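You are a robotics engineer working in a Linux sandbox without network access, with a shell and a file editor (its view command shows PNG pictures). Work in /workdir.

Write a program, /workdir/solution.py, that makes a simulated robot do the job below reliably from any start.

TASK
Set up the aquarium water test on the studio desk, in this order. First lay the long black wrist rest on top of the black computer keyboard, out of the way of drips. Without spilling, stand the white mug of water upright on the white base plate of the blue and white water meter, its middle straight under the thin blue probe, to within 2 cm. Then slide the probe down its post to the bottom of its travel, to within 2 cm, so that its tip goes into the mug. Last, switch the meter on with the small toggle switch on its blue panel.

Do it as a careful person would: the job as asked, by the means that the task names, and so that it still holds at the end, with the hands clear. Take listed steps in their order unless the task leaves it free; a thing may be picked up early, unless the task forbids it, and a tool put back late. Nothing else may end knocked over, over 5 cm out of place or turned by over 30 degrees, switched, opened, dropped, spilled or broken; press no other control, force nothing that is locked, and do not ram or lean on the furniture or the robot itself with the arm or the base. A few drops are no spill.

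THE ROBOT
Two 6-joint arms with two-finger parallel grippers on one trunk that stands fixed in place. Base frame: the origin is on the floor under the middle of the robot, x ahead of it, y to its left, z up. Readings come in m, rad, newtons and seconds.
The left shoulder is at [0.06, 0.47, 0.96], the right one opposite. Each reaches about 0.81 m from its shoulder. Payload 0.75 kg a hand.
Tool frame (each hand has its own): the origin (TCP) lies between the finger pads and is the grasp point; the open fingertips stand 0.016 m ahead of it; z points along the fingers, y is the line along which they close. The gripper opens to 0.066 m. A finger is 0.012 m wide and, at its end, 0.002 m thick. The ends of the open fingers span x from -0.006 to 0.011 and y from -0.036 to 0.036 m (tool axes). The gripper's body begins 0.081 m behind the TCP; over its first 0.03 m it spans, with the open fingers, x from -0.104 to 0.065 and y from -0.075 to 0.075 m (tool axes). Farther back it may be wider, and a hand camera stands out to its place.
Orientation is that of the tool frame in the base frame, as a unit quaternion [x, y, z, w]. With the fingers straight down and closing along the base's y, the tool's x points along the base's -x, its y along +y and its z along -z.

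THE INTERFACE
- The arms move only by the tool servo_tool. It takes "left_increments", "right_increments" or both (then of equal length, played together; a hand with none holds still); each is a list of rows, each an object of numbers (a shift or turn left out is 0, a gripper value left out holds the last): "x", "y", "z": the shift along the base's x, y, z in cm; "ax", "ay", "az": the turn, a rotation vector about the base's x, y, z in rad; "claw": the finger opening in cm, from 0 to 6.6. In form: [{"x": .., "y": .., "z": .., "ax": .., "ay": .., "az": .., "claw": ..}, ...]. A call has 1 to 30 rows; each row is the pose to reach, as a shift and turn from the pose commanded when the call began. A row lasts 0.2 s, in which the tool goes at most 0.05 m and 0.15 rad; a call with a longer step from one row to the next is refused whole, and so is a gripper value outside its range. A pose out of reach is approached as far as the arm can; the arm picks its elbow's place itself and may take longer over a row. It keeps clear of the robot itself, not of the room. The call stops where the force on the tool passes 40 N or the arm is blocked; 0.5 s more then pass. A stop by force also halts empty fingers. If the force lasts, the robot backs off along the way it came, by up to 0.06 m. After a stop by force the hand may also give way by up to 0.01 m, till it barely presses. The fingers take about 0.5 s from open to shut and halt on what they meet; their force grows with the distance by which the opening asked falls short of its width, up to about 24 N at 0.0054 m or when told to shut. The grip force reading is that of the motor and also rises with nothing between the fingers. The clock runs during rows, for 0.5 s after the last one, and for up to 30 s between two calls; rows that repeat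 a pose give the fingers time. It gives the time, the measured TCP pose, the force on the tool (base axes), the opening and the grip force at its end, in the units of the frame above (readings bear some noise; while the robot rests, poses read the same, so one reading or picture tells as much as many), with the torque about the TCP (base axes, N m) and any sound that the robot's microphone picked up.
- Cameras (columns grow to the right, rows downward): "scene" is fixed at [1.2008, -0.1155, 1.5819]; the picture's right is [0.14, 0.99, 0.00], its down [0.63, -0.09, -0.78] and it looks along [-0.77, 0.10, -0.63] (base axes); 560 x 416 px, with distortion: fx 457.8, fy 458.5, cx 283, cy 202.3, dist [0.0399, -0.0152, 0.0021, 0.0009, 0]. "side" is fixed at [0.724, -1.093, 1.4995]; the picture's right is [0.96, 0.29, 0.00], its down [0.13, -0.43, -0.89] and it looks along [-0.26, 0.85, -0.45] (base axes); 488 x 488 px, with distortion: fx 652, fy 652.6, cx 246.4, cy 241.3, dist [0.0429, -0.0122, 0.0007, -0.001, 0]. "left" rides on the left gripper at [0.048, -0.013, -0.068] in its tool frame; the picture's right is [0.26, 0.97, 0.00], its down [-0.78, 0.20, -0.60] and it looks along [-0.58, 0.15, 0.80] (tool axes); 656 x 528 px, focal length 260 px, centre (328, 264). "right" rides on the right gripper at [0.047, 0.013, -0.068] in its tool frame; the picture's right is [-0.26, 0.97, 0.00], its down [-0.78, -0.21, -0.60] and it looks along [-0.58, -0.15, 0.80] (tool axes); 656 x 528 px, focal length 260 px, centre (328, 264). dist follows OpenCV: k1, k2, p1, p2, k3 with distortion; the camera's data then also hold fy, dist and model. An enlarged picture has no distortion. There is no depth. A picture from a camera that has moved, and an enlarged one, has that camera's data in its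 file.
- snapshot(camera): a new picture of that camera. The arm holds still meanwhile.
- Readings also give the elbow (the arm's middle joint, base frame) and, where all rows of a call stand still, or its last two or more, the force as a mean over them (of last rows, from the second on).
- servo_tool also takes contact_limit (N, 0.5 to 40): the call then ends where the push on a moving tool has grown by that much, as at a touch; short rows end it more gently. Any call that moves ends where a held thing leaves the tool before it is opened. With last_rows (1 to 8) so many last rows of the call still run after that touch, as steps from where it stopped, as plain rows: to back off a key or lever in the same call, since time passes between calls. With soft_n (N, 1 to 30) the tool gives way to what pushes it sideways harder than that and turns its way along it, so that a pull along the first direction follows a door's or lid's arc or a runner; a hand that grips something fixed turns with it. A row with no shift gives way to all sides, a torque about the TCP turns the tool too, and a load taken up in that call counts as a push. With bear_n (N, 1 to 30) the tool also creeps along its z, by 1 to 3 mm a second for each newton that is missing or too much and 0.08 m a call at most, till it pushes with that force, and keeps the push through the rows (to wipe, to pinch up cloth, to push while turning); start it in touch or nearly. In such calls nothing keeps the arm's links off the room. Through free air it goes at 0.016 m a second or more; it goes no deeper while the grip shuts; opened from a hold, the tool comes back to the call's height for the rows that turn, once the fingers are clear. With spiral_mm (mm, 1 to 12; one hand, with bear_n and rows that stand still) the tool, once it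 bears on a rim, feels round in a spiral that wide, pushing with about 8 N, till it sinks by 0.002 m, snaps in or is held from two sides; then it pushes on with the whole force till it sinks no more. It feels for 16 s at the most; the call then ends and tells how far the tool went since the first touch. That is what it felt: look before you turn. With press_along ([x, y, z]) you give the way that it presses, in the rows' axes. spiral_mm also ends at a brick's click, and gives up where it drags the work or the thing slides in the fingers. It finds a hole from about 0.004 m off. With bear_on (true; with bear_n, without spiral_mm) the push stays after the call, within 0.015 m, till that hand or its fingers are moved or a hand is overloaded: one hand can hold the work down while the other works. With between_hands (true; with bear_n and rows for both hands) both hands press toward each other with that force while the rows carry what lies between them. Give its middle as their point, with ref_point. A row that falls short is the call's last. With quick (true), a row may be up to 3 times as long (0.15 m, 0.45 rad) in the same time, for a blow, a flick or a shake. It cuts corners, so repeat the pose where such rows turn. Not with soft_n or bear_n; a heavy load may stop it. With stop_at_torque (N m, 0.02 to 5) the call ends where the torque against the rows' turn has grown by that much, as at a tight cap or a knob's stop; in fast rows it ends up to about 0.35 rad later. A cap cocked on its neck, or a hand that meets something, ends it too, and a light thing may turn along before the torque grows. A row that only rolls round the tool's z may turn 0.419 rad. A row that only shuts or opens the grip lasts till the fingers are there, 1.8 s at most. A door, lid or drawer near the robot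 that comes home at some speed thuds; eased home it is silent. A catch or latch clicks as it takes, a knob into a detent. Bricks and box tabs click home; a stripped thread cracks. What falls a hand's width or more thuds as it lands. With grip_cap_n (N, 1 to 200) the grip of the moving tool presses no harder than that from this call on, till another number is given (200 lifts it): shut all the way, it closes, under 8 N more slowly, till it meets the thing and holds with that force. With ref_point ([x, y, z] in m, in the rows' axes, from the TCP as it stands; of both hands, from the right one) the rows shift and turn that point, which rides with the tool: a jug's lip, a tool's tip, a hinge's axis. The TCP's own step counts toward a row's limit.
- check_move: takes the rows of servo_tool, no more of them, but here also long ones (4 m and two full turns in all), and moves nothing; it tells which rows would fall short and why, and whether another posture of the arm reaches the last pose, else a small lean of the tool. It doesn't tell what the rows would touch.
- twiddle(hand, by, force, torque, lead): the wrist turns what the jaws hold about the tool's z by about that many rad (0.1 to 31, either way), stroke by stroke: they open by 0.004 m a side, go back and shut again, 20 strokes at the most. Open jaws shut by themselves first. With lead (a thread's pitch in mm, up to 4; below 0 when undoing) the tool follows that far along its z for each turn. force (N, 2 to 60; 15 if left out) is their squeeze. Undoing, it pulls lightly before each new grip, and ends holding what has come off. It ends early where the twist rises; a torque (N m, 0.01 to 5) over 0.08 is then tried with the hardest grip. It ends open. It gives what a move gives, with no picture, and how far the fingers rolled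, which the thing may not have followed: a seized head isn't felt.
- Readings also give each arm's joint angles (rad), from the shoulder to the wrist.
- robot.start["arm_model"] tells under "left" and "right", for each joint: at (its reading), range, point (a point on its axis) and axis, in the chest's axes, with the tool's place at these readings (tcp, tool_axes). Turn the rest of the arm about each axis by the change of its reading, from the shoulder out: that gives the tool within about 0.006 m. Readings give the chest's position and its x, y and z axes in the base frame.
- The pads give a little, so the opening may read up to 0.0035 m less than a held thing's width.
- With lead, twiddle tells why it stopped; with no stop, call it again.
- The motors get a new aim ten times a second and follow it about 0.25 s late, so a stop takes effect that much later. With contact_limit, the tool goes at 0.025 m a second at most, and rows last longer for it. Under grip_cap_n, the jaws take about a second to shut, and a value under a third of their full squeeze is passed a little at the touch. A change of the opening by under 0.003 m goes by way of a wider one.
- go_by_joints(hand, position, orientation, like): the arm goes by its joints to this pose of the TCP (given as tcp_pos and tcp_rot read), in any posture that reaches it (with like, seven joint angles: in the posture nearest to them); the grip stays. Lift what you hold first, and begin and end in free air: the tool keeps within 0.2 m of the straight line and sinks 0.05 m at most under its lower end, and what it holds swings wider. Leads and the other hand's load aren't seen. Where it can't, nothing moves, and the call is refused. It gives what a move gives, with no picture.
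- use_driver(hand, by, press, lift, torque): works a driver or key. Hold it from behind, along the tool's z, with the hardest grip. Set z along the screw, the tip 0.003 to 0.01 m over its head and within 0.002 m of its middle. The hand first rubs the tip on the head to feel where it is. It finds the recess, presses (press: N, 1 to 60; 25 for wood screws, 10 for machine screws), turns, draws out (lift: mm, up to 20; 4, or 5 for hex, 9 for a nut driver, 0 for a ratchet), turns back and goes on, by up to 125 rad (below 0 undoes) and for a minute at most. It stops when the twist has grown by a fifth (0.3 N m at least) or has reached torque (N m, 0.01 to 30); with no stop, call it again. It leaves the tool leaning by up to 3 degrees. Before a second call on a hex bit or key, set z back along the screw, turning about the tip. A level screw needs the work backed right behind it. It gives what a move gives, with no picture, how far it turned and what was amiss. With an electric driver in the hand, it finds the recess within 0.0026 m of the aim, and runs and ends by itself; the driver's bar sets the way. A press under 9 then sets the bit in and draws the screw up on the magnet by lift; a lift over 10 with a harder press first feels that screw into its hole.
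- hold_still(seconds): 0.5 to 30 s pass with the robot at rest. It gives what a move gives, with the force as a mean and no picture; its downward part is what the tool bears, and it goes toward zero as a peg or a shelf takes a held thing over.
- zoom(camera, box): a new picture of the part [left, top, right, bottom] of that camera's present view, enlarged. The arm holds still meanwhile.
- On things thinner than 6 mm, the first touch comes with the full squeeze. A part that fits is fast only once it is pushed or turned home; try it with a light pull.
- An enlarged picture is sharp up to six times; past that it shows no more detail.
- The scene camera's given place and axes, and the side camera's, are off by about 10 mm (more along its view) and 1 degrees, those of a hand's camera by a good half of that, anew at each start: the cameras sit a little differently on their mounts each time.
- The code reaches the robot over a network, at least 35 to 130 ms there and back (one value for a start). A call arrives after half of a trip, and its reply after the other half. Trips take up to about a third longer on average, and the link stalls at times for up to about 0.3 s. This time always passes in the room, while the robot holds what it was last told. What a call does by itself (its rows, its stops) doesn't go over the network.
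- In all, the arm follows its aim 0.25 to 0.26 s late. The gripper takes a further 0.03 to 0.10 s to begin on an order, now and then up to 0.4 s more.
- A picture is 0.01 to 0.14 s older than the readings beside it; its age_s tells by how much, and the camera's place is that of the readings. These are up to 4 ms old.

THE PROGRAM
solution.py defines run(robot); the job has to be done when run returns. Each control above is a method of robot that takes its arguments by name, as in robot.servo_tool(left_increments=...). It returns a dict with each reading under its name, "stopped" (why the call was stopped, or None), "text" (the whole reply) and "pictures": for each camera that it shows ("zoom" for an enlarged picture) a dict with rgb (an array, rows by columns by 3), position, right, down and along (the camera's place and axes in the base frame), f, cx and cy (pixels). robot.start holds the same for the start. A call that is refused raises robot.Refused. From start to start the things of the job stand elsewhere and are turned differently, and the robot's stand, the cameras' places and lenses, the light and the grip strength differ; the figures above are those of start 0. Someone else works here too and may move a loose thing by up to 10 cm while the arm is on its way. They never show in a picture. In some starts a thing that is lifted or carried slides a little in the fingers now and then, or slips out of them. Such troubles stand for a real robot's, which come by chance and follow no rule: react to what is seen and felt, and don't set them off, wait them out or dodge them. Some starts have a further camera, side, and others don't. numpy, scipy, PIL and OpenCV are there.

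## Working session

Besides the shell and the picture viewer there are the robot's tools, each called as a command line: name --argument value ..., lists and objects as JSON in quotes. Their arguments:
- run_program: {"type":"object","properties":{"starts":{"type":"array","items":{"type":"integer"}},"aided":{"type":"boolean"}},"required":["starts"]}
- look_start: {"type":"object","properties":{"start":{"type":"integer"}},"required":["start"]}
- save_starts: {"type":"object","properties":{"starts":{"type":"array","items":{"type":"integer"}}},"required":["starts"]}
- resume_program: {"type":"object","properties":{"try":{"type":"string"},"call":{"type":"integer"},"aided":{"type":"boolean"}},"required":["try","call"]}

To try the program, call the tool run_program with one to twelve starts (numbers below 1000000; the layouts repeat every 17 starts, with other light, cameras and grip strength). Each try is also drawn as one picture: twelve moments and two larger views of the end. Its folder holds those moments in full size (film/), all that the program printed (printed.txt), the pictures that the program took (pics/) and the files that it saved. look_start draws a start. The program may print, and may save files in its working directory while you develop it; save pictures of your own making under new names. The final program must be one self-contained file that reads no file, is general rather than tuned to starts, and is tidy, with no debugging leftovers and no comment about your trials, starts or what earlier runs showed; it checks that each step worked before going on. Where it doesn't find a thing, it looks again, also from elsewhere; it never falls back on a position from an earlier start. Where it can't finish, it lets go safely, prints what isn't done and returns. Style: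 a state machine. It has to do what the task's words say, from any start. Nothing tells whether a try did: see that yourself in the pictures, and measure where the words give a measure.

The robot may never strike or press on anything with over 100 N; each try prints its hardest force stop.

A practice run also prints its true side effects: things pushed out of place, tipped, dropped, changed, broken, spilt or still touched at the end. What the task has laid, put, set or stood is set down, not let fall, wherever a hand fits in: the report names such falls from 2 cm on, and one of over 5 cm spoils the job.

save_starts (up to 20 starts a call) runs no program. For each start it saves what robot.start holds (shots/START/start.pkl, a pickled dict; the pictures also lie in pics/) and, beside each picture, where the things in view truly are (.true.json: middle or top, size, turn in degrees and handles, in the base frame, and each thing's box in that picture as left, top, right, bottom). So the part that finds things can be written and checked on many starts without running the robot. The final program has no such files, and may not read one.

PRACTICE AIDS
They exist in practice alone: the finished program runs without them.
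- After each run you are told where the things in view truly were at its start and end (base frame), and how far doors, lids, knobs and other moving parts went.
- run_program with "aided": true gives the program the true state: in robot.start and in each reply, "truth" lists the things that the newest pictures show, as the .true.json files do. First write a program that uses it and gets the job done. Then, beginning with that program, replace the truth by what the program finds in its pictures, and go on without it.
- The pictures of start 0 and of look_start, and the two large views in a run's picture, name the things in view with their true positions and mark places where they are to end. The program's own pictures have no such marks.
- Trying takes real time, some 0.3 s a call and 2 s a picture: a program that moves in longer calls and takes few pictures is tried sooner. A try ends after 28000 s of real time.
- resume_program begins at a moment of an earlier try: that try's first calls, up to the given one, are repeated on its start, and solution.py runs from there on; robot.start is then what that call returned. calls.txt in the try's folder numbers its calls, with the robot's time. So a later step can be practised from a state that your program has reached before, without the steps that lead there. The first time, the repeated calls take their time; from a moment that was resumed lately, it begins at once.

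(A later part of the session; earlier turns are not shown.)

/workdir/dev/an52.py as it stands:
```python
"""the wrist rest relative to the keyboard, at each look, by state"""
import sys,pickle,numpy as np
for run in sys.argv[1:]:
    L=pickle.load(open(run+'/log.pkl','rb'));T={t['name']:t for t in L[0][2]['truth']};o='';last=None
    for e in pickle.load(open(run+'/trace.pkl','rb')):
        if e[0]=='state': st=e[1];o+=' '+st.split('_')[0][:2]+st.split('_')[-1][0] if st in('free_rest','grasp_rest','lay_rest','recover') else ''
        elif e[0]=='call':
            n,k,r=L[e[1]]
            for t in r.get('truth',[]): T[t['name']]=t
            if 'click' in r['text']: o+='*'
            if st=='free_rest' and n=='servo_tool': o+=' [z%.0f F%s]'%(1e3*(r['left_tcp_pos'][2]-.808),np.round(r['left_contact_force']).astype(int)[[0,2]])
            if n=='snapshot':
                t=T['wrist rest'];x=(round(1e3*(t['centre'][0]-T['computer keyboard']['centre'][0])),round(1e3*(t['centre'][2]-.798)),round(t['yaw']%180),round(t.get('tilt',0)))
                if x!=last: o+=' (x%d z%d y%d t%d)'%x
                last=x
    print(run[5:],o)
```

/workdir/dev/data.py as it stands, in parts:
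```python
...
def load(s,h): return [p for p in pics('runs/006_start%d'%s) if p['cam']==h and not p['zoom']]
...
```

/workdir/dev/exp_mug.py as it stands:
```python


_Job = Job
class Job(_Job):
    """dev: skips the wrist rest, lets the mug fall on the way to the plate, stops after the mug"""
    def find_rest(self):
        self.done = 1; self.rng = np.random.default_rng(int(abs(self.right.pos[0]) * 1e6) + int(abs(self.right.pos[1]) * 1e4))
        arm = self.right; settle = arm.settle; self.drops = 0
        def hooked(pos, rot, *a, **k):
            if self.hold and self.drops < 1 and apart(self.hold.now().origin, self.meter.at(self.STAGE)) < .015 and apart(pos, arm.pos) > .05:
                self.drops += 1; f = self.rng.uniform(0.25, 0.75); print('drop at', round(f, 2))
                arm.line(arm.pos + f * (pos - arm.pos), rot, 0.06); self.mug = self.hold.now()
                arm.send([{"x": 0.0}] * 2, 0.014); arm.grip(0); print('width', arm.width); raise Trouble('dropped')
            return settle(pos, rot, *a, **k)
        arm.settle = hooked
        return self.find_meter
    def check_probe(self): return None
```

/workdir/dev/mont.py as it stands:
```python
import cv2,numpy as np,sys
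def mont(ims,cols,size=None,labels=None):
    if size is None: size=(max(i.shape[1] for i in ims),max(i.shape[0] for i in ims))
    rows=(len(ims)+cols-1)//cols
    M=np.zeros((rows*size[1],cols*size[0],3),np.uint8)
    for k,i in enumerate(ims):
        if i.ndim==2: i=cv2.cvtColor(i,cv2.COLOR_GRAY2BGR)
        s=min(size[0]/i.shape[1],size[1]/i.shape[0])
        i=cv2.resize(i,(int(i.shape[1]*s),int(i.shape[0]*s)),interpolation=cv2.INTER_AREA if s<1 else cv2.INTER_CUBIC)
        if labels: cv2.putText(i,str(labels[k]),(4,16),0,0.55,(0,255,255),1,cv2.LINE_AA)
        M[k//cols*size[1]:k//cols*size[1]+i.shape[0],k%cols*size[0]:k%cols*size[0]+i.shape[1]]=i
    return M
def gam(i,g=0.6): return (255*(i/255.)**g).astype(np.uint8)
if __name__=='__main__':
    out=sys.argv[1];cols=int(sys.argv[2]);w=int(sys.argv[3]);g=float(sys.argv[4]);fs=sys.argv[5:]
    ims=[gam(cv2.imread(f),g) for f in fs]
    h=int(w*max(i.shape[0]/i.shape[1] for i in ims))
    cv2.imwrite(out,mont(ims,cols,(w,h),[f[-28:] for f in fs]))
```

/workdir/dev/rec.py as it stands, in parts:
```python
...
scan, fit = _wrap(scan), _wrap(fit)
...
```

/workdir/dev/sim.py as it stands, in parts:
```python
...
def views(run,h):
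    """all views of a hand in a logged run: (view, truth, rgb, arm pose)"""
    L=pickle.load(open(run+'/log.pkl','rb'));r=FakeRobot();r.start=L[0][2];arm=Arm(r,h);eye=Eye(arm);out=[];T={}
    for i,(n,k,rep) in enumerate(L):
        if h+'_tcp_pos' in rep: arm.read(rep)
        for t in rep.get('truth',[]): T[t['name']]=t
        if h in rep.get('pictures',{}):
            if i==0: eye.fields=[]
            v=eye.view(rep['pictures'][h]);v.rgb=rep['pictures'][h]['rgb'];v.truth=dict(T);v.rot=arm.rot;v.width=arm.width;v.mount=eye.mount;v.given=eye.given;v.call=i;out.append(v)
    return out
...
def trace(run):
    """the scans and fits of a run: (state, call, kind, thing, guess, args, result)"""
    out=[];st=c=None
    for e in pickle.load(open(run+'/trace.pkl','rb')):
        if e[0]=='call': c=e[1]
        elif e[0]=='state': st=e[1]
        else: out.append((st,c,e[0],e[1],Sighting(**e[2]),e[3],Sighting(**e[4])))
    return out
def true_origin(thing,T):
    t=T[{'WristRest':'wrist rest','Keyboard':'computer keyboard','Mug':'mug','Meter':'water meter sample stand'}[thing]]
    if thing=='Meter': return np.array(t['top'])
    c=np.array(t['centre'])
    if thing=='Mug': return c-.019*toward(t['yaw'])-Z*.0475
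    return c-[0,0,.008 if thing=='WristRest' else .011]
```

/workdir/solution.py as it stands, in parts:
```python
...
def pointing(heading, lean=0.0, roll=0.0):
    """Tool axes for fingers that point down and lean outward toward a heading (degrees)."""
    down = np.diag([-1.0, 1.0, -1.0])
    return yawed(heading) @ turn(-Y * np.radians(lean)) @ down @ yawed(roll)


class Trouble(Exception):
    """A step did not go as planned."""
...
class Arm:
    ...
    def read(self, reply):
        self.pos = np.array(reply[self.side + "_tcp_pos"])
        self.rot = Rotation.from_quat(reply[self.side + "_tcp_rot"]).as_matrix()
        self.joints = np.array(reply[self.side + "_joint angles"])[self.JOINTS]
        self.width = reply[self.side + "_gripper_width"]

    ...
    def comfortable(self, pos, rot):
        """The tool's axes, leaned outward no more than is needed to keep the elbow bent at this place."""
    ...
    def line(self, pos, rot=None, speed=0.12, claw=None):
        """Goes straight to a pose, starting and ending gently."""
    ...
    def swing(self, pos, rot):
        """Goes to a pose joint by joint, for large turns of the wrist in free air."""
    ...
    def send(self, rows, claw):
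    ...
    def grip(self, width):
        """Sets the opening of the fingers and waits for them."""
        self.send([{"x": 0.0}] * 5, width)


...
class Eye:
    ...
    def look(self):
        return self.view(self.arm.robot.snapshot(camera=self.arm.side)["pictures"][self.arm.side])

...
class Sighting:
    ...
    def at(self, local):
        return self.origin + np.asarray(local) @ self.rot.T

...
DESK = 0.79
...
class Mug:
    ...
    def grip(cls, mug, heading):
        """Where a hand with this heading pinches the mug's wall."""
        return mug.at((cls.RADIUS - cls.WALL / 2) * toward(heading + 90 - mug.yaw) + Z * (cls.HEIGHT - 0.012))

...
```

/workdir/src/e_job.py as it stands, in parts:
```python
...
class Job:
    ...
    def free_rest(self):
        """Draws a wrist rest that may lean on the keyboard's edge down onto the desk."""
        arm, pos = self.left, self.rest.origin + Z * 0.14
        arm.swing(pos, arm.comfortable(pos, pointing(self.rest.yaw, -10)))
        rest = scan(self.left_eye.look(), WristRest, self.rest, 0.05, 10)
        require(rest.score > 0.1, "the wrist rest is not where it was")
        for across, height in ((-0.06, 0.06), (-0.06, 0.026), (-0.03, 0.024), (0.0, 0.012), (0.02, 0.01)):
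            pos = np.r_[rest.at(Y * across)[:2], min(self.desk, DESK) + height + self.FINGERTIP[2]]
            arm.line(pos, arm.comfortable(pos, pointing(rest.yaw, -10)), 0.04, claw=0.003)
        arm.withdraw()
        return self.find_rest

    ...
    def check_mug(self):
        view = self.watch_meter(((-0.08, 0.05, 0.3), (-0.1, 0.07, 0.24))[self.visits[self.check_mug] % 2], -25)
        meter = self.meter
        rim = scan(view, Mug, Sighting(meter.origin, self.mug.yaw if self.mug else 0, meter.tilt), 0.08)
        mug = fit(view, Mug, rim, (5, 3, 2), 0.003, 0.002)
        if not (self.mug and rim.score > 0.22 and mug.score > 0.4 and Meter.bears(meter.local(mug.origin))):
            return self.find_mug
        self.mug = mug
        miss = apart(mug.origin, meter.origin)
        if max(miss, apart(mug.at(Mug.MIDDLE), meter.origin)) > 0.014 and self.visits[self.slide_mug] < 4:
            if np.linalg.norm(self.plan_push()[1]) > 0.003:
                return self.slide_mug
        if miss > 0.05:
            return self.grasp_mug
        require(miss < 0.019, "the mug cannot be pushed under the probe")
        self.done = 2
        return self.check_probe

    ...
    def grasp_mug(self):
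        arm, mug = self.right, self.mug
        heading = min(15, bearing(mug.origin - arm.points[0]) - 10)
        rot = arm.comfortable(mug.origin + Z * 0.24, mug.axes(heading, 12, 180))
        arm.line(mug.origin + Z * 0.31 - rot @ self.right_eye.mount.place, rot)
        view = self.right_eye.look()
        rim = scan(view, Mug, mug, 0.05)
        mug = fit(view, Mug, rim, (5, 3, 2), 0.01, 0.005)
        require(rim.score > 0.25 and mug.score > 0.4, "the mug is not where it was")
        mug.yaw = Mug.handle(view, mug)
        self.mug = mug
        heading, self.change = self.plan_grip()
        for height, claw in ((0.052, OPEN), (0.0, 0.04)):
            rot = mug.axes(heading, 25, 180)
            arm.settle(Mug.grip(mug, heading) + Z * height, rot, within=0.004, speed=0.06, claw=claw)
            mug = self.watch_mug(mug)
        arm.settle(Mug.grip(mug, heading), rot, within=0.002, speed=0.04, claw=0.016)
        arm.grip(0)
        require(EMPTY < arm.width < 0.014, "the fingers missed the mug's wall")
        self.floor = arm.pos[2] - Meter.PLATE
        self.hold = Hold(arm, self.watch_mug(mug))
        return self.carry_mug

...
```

run_program --starts '[112,113,114,117]' --aided true

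```text
start 112: the program ran to its end; ended at 172 s after 96 calls; force stops 0; side effects: none; picture: runs/017_start112/film.png
truly, at the start (base frame, m): wrist rest middle [0.435, 0.402, 0.798], turned 89.0 degrees; computer keyboard middle [0.575, 0.322, 0.801], turned -89.0 degrees; mug middle [0.389, -0.065, 0.837], turned -90.0 degrees; water meter sample stand top [0.52, -0.246, 0.802], turned -90.0 degrees; water meter probe middle [0.548, -0.246, 1.03], slid to 0.0011 (shut 0.0, open 0.103); water meter power switch middle [0.499, -0.336, 0.854], turned to -0.0 degrees (shut 0.0, open 50.0); water meter read button middle [0.505, -0.383, 0.845], slid to -0.0 (shut 0.0, open 0.002); computer keyboard space bar key middle [0.519, 0.396, 0.806], slid to -0.0 (shut 0.0, open 0.002); stage piano a sharp one key middle [0.327, 0.462, 0.736], turned to -0.0 degrees (shut 0.0, open 3.0); stage piano g sharp one key middle [0.327, 0.488, 0.736], turned to -0.0 degrees (shut 0.0, open 3.0); stage piano f sharp one key middle [0.327, 0.515, 0.736], turned to -0.0 degrees (shut 0.0, open 3.0); computer keyboard z key middle [0.539, 0.504, 0.806], slid to -0.0 (shut 0.0, open 0.002); stage piano c sharp two key middle [0.327, 0.42, 0.736], turned to -0.0 degrees (shut 0.0, open 3.0); stage piano c sharp six key middle [0.327, -0.241, 0.736], turned to -0.0 degrees (shut 0.0, open 3.0); stage piano a sharp five key middle [0.327, -0.199, 0.736], turned to -0.0 degrees (shut 0.0, open 3.0); stage piano a one key middle [0.29, 0.476, 0.728], turned to -0.0 degrees (shut 0.0, open 3.0)
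truly, at the end (base frame, m): wrist rest middle [0.563, 0.317, 0.814], turned 89.0 degrees; computer keyboard middle [0.575, 0.322, 0.801], turned -89.0 degrees; mug middle [0.389, -0.065, 0.837], turned -90.0 degrees; water meter sample stand top [0.52, -0.246, 0.802], turned -90.0 degrees; water meter probe middle [0.548, -0.246, 1.03], slid to 0.0011 (shut 0.0, open 0.103); water meter power switch middle [0.499, -0.336, 0.854], turned to -0.0 degrees (shut 0.0, open 50.0); computer keyboard space bar key middle [0.519, 0.396, 0.806], slid to -0.0 (shut 0.0, open 0.002); computer keyboard z key middle [0.539, 0.504, 0.806], slid to -0.0 (shut 0.0, open 0.002); stage piano a sharp one key middle [0.327, 0.462, 0.736], turned to -0.0 degrees (shut 0.0, open 3.0); stage piano g sharp one key middle [0.327, 0.488, 0.736], turned to -0.0 degrees (shut 0.0, open 3.0); computer keyboard s key middle [0.561, 0.487, 0.806], slid to -0.0 (shut 0.0, open 0.002); stage piano f sharp one key middle [0.327, 0.515, 0.736], turned to -0.0 degrees (shut 0.0, open 3.0); stage piano c sharp two key middle [0.327, 0.42, 0.736], turned to -0.0 degrees (shut 0.0, open 3.0); stage piano d sharp two key middle [0.327, 0.392, 0.736], turned to -0.0 degrees (shut 0.0, open 3.0); stage piano a one key middle [0.29, 0.476, 0.728], turned to -0.0 degrees (shut 0.0, open 3.0); stage piano d sharp one key middle [0.327, 0.557, 0.736], turned to -0.0 degrees (shut 0.0, open 3.0)
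truly, parts that move: water meter probe slides from 0 (shut) to 103 (open) mm: 1.1 at the start, 1.1 to 1.1 on the way, 1.1 at the end; water meter power switch turns from 0 (shut) to 50 (open) degrees: -0 at the start, -0 to -0 on the way, -0 at the end; water meter read button slides from 0 (shut) to 2 (open) mm: -0 at the start, -0 to -0 on the way, -0 at the end; computer keyboard space bar key slides from 0 (shut) to 2 (open) mm: -0 at the start, -0 to 2 on the way, -0 at the end; stage piano a sharp one key turns from 0 (shut) to 3 (open) degrees: -0 at the start, -0 to -0 on the way, -0 at the end; stage piano g sharp one key turns from 0 (shut) to 3 (open) degrees: -0 at the start, -0 to -0 on the way, -0 at the end; stage piano f sharp one key turns from 0 (shut) to 3 (open) degrees: -0 at the start, -0 to -0 on the way, -0 at the end; computer keyboard z key slides from 0 (shut) to 2 (open) mm: -0 at the start, -0 to 0.2 on the way, -0 at the end
drop at 0.062 0.58
   [21] None heard: click, click, click
width 0.0001
lay_rest: dropped
grasp_rest: the fingers are not around the wrist rest

start 113: the program ran to its end; ended at 149 s after 87 calls; force stops 0; side effects: none; picture: runs/017_start113/film.png
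truly, at the start (base frame, m): wrist rest middle [0.465, 0.33, 0.798], turned -89.0 degrees; computer keyboard middle [0.575, 0.322, 0.801], turned -89.0 degrees; mug middle [0.381, -0.164, 0.837], turned -90.0 degrees; water meter sample stand top [0.52, -0.246, 0.802], turned -90.0 degrees; water meter probe middle [0.548, -0.246, 1.03], slid to 0.0011 (shut 0.0, open 0.103); water meter power switch middle [0.5, -0.336, 0.854], turned to -0.0 degrees (shut 0.0, open 50.0); water meter read button middle [0.505, -0.383, 0.845], slid to -0.0 (shut 0.0, open 0.002); computer keyboard space bar key middle [0.519, 0.396, 0.806], slid to -0.0 (shut 0.0, open 0.002); stage piano a sharp one key middle [0.327, 0.462, 0.736], turned to -0.0 degrees (shut 0.0, open 3.0); stage piano g sharp one key middle [0.327, 0.488, 0.736], turned to -0.0 degrees (shut 0.0, open 3.0); computer keyboard z key middle [0.539, 0.504, 0.806], slid to -0.0 (shut 0.0, open 0.002); stage piano f sharp one key middle [0.327, 0.515, 0.736], turned to -0.0 degrees (shut 0.0, open 3.0); stage piano c sharp two key middle [0.327, 0.42, 0.736], turned to -0.0 degrees (shut 0.0, open 3.0); stage piano a sharp five key middle [0.327, -0.199, 0.736], turned to -0.0 degrees (shut 0.0, open 3.0); stage piano c sharp six key middle [0.327, -0.241, 0.736], turned to -0.0 degrees (shut 0.0, open 3.0); stage piano a one key middle [0.289, 0.476, 0.728], turned to -0.0 degrees (shut 0.0, open 3.0)
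truly, at the end (base frame, m): wrist rest middle [0.577, 0.326, 0.815], turned -89.0 degrees; computer keyboard middle [0.575, 0.322, 0.801], turned -89.0 degrees; mug middle [0.381, -0.164, 0.837], turned -90.0 degrees; water meter sample stand top [0.52, -0.246, 0.802], turned -90.0 degrees; water meter probe middle [0.548, -0.246, 1.03], slid to 0.0011 (shut 0.0, open 0.103); water meter power switch middle [0.5, -0.336, 0.854], turned to -0.0 degrees (shut 0.0, open 50.0); computer keyboard space bar key middle [0.519, 0.396, 0.806], slid to -0.0 (shut 0.0, open 0.002); computer keyboard z key middle [0.539, 0.504, 0.806], slid to -0.0 (shut 0.0, open 0.002); computer keyboard s key middle [0.561, 0.488, 0.806], slid to -0.0 (shut 0.0, open 0.002); stage piano a sharp one key middle [0.327, 0.462, 0.736], turned to -0.0 degrees (shut 0.0, open 3.0); stage piano g sharp one key middle [0.327, 0.488, 0.736], turned to -0.0 degrees (shut 0.0, open 3.0); stage piano f sharp one key middle [0.327, 0.515, 0.736], turned to -0.0 degrees (shut 0.0, open 3.0); stage piano c sharp two key middle [0.327, 0.42, 0.736], turned to -0.0 degrees (shut 0.0, open 3.0); stage piano d sharp two key middle [0.327, 0.392, 0.736], turned to -0.0 degrees (shut 0.0, open 3.0); stage piano d sharp one key middle [0.327, 0.557, 0.736], turned to -0.0 degrees (shut 0.0, open 3.0); stage piano a one key middle [0.289, 0.476, 0.728], turned to -0.0 degrees (shut 0.0, open 3.0)
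truly, parts that move: water meter probe slides from 0 (shut) to 103 (open) mm: 1.1 at the start, 1.1 to 1.1 on the way, 1.1 at the end; water meter power switch turns from 0 (shut) to 50 (open) degrees: -0 at the start, -0 to -0 on the way, -0 at the end; water meter read button slides from 0 (shut) to 2 (open) mm: -0 at the start, -0 to -0 on the way, -0 at the end; computer keyboard space bar key slides from 0 (shut) to 2 (open) mm: -0 at the start, -0 to 0.2 on the way, -0 at the end; stage piano a sharp one key turns from 0 (shut) to 3 (open) degrees: -0 at the start, -0 to -0 on the way, -0 at the end; stage piano g sharp one key turns from 0 (shut) to 3 (open) degrees: -0 at the start, -0 to -0 on the way, -0 at the end; computer keyboard z key slides from 0 (shut) to 2 (open) mm: -0 at the start, -0 to -0 on the way, -0 at the end; stage piano f sharp one key turns from 0 (shut) to 3 (open) degrees: -0 at the start, -0 to -0 on the way, -0 at the end
drop at 0.073 0.41
   [23] None heard: click, click
width 0.0
lay_rest: dropped
   [58] stopped in row 6 (left hand): the held thing left the tool; the commanded pose is now the measured one stopped in row 6 (left hand): the held thing left the tool; the commanded pose is now the measured one
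lay_rest: the left hand was stopped (stopped in row 6 (left hand): the held thing left the tool; the commanded pose is now the measured one)
   [83] None heard: click

start 114: the program ran to its end; ended at 140 s after 86 calls; force stops 0; side effects: none; picture: runs/017_start114/film.png
truly, at the start (base frame, m): wrist rest middle [0.454, 0.387, 0.798], turned -81.0 degrees; computer keyboard middle [0.625, 0.322, 0.801], turned -89.0 degrees; mug middle [0.447, -0.243, 0.837], turned -90.0 degrees; water meter sample stand top [0.57, -0.246, 0.802], turned -90.0 degrees; water meter probe middle [0.598, -0.246, 1.03], slid to 0.0011 (shut 0.0, open 0.103); water meter power switch middle [0.55, -0.336, 0.854], turned to -0.0 degrees (shut 0.0, open 50.0); stage piano a sharp one key middle [0.377, 0.462, 0.736], turned to -0.0 degrees (shut 0.0, open 3.0); stage piano g sharp one key middle [0.377, 0.488, 0.736], turned to -0.0 degrees (shut 0.0, open 3.0); stage piano a one key middle [0.339, 0.476, 0.728], turned to -0.0 degrees (shut 0.0, open 3.0); stage piano f sharp one key middle [0.377, 0.515, 0.736], turned to -0.0 degrees (shut 0.0, open 3.0); stage piano b one key middle [0.34, 0.451, 0.728], turned to -0.0 degrees (shut 0.0, open 3.0); stage piano c sharp two key middle [0.377, 0.42, 0.736], turned to -0.0 degrees (shut 0.0, open 3.0); stage piano g one key middle [0.339, 0.501, 0.728], turned to -0.0 degrees (shut 0.0, open 3.0); stage piano c two key middle [0.341, 0.432, 0.728], turned to -0.0 degrees (shut 0.0, open 3.0); stage piano g sharp five key middle [0.377, -0.172, 0.736], turned to -0.0 degrees (shut 0.0, open 3.0); stage piano a sharp five key middle [0.377, -0.199, 0.736], turned to -0.0 degrees (shut 0.0, open 3.0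)
truly, at the end (base frame, m): wrist rest middle [0.63, 0.319, 0.814], turned -87.0 degrees; computer keyboard middle [0.625, 0.322, 0.801], turned -89.0 degrees; mug middle [0.447, -0.243, 0.837], turned -90.0 degrees; water meter sample stand top [0.57, -0.246, 0.802], turned -90.0 degrees; water meter probe middle [0.598, -0.246, 1.03], slid to 0.0011 (shut 0.0, open 0.103); water meter power switch middle [0.55, -0.336, 0.854], turned to -0.0 degrees (shut 0.0, open 50.0); stage piano a sharp one key middle [0.377, 0.462, 0.736], turned to -0.0 degrees (shut 0.0, open 3.0); stage piano g sharp one key middle [0.377, 0.488, 0.736], turned to -0.0 degrees (shut 0.0, open 3.0); stage piano f sharp one key middle [0.377, 0.515, 0.736], turned to -0.0 degrees (shut 0.0, open 3.0); stage piano c sharp two key middle [0.377, 0.42, 0.736], turned to -0.0 degrees (shut 0.0, open 3.0); stage piano a one key middle [0.339, 0.476, 0.728], turned to -0.0 degrees (shut 0.0, open 3.0); stage piano b one key middle [0.34, 0.451, 0.728], turned to -0.0 degrees (shut 0.0, open 3.0); stage piano g one key middle [0.339, 0.501, 0.728], turned to -0.0 degrees (shut 0.0, open 3.0); stage piano c two key middle [0.341, 0.432, 0.728], turned to -0.0 degrees (shut 0.0, open 3.0); stage piano d sharp two key middle [0.377, 0.392, 0.736], turned to -0.0 degrees (shut 0.0, open 3.0); stage piano f one key middle [0.34, 0.526, 0.728], turned to -0.0 degrees (shut 0.0, open 3.0)
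truly, parts that move: water meter probe slides from 0 (shut) to 103 (open) mm: 1.1 at the start, 1.1 to 1.1 on the way, 1.1 at the end; water meter power switch turns from 0 (shut) to 50 (open) degrees: -0 at the start, -0 to -0 on the way, -0 at the end; stage piano a sharp one key turns from 0 (shut) to 3 (open) degrees: -0 at the start, -0 to -0 on the way, -0 at the end; stage piano g sharp one key turns from 0 (shut) to 3 (open) degrees: -0 at the start, -0 to -0 on the way, -0 at the end; stage piano a one key turns from 0 (shut) to 3 (open) degrees: -0 at the start, -0 to -0 on the way, -0 at the end; stage piano f sharp one key turns from 0 (shut) to 3 (open) degrees: -0 at the start, -0 to -0 on the way, -0 at the end; stage piano b one key turns from 0 (shut) to 3 (open) degrees: -0 at the start, -0 to -0 on the way, -0 at the end; stage piano c sharp two key turns from 0 (shut) to 3 (open) degrees: -0 at the start, -0 to -0 on the way, -0 at the end
drop at 0.091 0.49
   [21] None heard: click, click
width 0.0
lay_rest: dropped
   [57] stopped in row 11 (left hand): the held thing left the tool; the commanded pose is now the measured one heard: click | stopped in row 11 (left hand): the held thing left the tool; the commanded pose is now the measured one
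lay_rest: the left hand was stopped (stopped in row 11 (left hand): the held thing left the tool; the commanded pose is now the measured one)
   [82] None heard: click

start 117: the program ran to its end; ended at 108 s after 64 calls; force stops 0; side effects: none; picture: runs/017_start117/film.png
truly, at the start (base frame, m): wrist rest middle [0.463, 0.34, 0.798], turned 84.0 degrees; computer keyboard middle [0.625, 0.272, 0.801], turned -89.0 degrees; mug middle [0.446, -0.136, 0.837], turned -90.0 degrees; water meter sample stand top [0.57, -0.296, 0.802], turned -90.0 degrees; water meter probe middle [0.598, -0.296, 1.03], slid to 0.0011 (shut 0.0, open 0.103); water meter power switch middle [0.549, -0.386, 0.854], turned to -0.0 degrees (shut 0.0, open 50.0); stage piano f sharp one key middle [0.377, 0.465, 0.736], turned to -0.0 degrees (shut 0.0, open 3.0); stage piano g sharp one key middle [0.377, 0.438, 0.736], turned to -0.0 degrees (shut 0.0, open 3.0); stage piano d sharp one key middle [0.377, 0.507, 0.736], turned to -0.0 degrees (shut 0.0, open 3.0); stage piano f one key middle [0.34, 0.476, 0.728], turned to -0.0 degrees (shut 0.0, open 3.0); stage piano g one key middle [0.34, 0.451, 0.728], turned to -0.0 degrees (shut 0.0, open 3.0); stage piano e one key middle [0.341, 0.495, 0.728], turned to -0.0 degrees (shut 0.0, open 3.0); stage piano a sharp one key middle [0.377, 0.412, 0.736], turned to -0.0 degrees (shut 0.0, open 3.0); stage piano c sharp one key middle [0.377, 0.535, 0.736], turned to -0.0 degrees (shut 0.0, open 3.0); stage piano a one key middle [0.34, 0.426, 0.728], turned to -0.0 degrees (shut 0.0, open 3.0); stage piano d one key middle [0.342, 0.521, 0.728], turned to -0.0 degrees (shut 0.0, open 3.0)
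truly, at the end (base frame, m): wrist rest middle [0.624, 0.28, 0.815], turned 90.0 degrees; computer keyboard middle [0.625, 0.272, 0.801], turned -89.0 degrees; mug middle [0.446, -0.136, 0.837], turned -90.0 degrees; water meter sample stand top [0.57, -0.296, 0.802], turned -90.0 degrees; water meter probe middle [0.598, -0.296, 1.03], slid to 0.0011 (shut 0.0, open 0.103); water meter power switch middle [0.549, -0.386, 0.854], turned to -0.0 degrees (shut 0.0, open 50.0); stage piano f sharp one key middle [0.377, 0.465, 0.736], turned to -0.0 degrees (shut 0.0, open 3.0); stage piano d sharp one key middle [0.377, 0.507, 0.736], turned to -0.0 degrees (shut 0.0, open 3.0); stage piano g sharp one key middle [0.377, 0.438, 0.736], turned to -0.0 degrees (shut 0.0, open 3.0); stage piano c sharp one key middle [0.377, 0.535, 0.736], turned to -0.0 degrees (shut 0.0, open 3.0); stage piano f one key middle [0.34, 0.476, 0.728], turned to -0.0 degrees (shut 0.0, open 3.0); stage piano a sharp one key middle [0.377, 0.412, 0.736], turned to -0.0 degrees (shut 0.0, open 3.0); stage piano e one key middle [0.341, 0.495, 0.728], turned to -0.0 degrees (shut 0.0, open 3.0); stage piano g one key middle [0.34, 0.451, 0.728], turned to -0.0 degrees (shut 0.0, open 3.0); stage piano d one key middle [0.342, 0.521, 0.728], turned to -0.0 degrees (shut 0.0, open 3.0); stage piano a one key middle [0.34, 0.426, 0.728], turned to -0.0 degrees (shut 0.0, open 3.0)
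truly, parts that move: water meter probe slides from 0 (shut) to 103 (open) mm: 1.1 at the start, 1.1 to 1.1 on the way, 1.1 at the end; water meter power switch turns from 0 (shut) to 50 (open) degrees: -0 at the start, -0 to -0 on the way, -0 at the end; stage piano f sharp one key turns from 0 (shut) to 3 (open) degrees: -0 at the start, -0 to -0 on the way, -0 at the end; stage piano g sharp one key turns from 0 (shut) to 3 (open) degrees: -0 at the start, -0 to -0 on the way, -0 at the end; stage piano d sharp one key turns from 0 (shut) to 3 (open) degrees: -0 at the start, -0 to -0 on the way, -0 at the end; stage piano f one key turns from 0 (shut) to 3 (open) degrees: -0 at the start, -0 to -0 on the way, -0 at the end; stage piano g one key turns from 0 (shut) to 3 (open) degrees: -0 at the start, -0 to -0 on the way, -0 at the end; stage piano e one key turns from 0 (shut) to 3 (open) degrees: -0 at the start, -0 to -0 on the way, -0 at the end
drop at 0.094 0.41
   [22] None heard: click, click
width 0.0
lay_rest: dropped
```

```bash
cd /workdir && python3 dev/an52.py runs/017*
```

```text
017_start112  (x-140 z0 y89 t0) grr lar* rer (x-60 z17 y90 t1) frr [z123 F[19  0]] [z56 F[-17   1]] [z24 F[6 7]] [z21 F[22 -3]] [z18 F[21 -1]] [z14 F[20  3]] [z52 F[ -2 -10]] (x-83 z14 y121 t7) grr (x-84 z14 y121 t7) rer (x-85 z14 y121 t7) frr [z109 F[4 7]] [z55 F[-15   1]] [z25 F[4 7]] [z23 F[19 -5]] [z19 F[20  1]] [z13 F[20  4]] [z51 F[ -2 -10]] (x-143 z9 y115 t4) grr (x-148 z8 y115 t4) lar (x-14 z38 y90 t4) (x-12 z16 y89 t1)
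017_start113  (x-110 z0 y91 t0) grr (x-114 z0 y91 t0) lar* rer (x-80 z13 y91 t25) frr [z123 F[19  0]] [z57 F[-19   0]] [z25 F[4 6]] [z23 F[20 -4]] [z14 F[19 -3]] [z14 F[14 -3]] [z57 F[-2 -9]] (x-111 z0 y92 t0) grr (x-114 z0 y92 t0) lar rer (x-117 z0 y92 t0) grr (x-122 z0 y92 t0) lar (x0 z37 y91 t1)* (x2 z17 y91 t1)
017_start114  (x-171 z0 y99 t0) grr lar* rer (x-95 z10 y93 t17) frr [z124 F[4 6]] [z54 F[-23  -2]] [z23 F[-1  4]] [z21 F[23 -5]] [z14 F[20 -4]] [z14 F[18  0]] [z56 F[ -2 -10]] (x-117 z0 y94 t0) grr (x-119 z0 y94 t0) lar* rer (x-5 z17 y92 t1) grr lar (x5 z45 y92 t1)* (x5 z16 y93 t1)
017_start117  (x-162 z0 y84 t0) grr lar* rer (x-110 z7 y88 t15) frr [z105 F[6 5]] [z59 F[-9  2]] [z26 F[2 6]] [z22 F[22 -5]] [z16 F[19 -4]] [z16 F[18  0]] [z58 F[-1 -8]] (x-117 z0 y88 t0) grr (x-120 z0 y88 t0) lar (x-1 z39 y90 t1) (x-1 z17 y90 t1)
```

```bash
cd /workdir && python3 - <<'EOF'
p='src/e_job.py';s=open(p).read()
s=s.replace('''        arm.swing(pos, arm.comfortable(pos, pointing(self.rest.yaw, -10)))
        rest = scan(self.left_eye.look(), WristRest, self.rest, 0.05, 10)''','''        arm.swing(pos, arm.comfortable(pos, pointing(self.rest.yaw - 90)))
        rest = scan(self.left_eye.look(), WristRest, self.rest, 0.05, 10)''')
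s=s.replace('''            pos = np.r_[rest.at(Y * across)[:2], min(self.desk, DESK) + height + self.FINGERTIP[2]]
            arm.line(pos, arm.comfortable(pos, pointing(rest.yaw, -10)), 0.04, claw=0.003)
''','''            pos = np.r_[rest.at(Y * across)[:2], min(self.desk, DESK) + height + self.FINGERTIP[2]]
            arm.line(pos, arm.comfortable(pos, pointing(rest.yaw - 90)), 0.04)
''')
s=s.replace("(-0.03, 0.024), (0.0, 0.012), (0.02, 0.01))","(-0.03, 0.023), (0.0, 0.01), (0.025, 0.007))")
open(p,'w').write(s)
p='dev/exp_mug.py';s=open(p).read()
s=s.replace('''arm.send([{"x": 0.0}] * 2, 0.014); arm.grip(0); print('width', arm.width); raise Trouble('dropped')''','''arm.send([{"x": 0.0}] * 2, 0.014)
                if self.rng.uniform() < LOST: print('lost'); arm.grip(0.02); arm.line(arm.pos + Z * .035, speed=.05); arm.grip(0)
                arm.grip(0); print('width', arm.width); raise Trouble('dropped')''').replace("_Job = Job","LOST = 0.6\n_Job = Job")
open(p,'w').write(s)
EOF
cat > dev/an53.py <<'EOF'
"""the mug relative to the meter, at each look, by state"""
from sim import *
for run in sys.argv[1:]:
    L=pickle.load(open(run+'/log.pkl','rb'));T={t['name']:t for t in L[0][2]['truth']};o='';last=None
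    for e in pickle.load(open(run+'/trace.pkl','rb')):
        if e[0]=='state': st=e[1];o+=' '+st.split('_')[0] if st in('grasp_mug','carry_mug','slide_mug','recover') else ''
        elif e[0]=='call':
            n,k,r=L[e[1]]
            for t in r.get('truth',[]): T[t['name']]=t
            if n=='snapshot' and 'mug' in T and 'water meter sample stand' in T:
                x=(*np.round(1e3*(true_origin('Mug',T)-true_origin('Meter',T))),round(T['mug']['yaw']),round(T['mug'].get('tilt',0)))
                if last is None or np.abs(np.subtract(x,last)).max()>2: o+=' (%d,%d,%d y%d t%d)'%x;last=x
    print(run[5:],o)
EOF
cat src/*.py dev/exp_mug.py dev/rec.py > solution.py; python3 -c "import solution"
```

```text
(no output)
```

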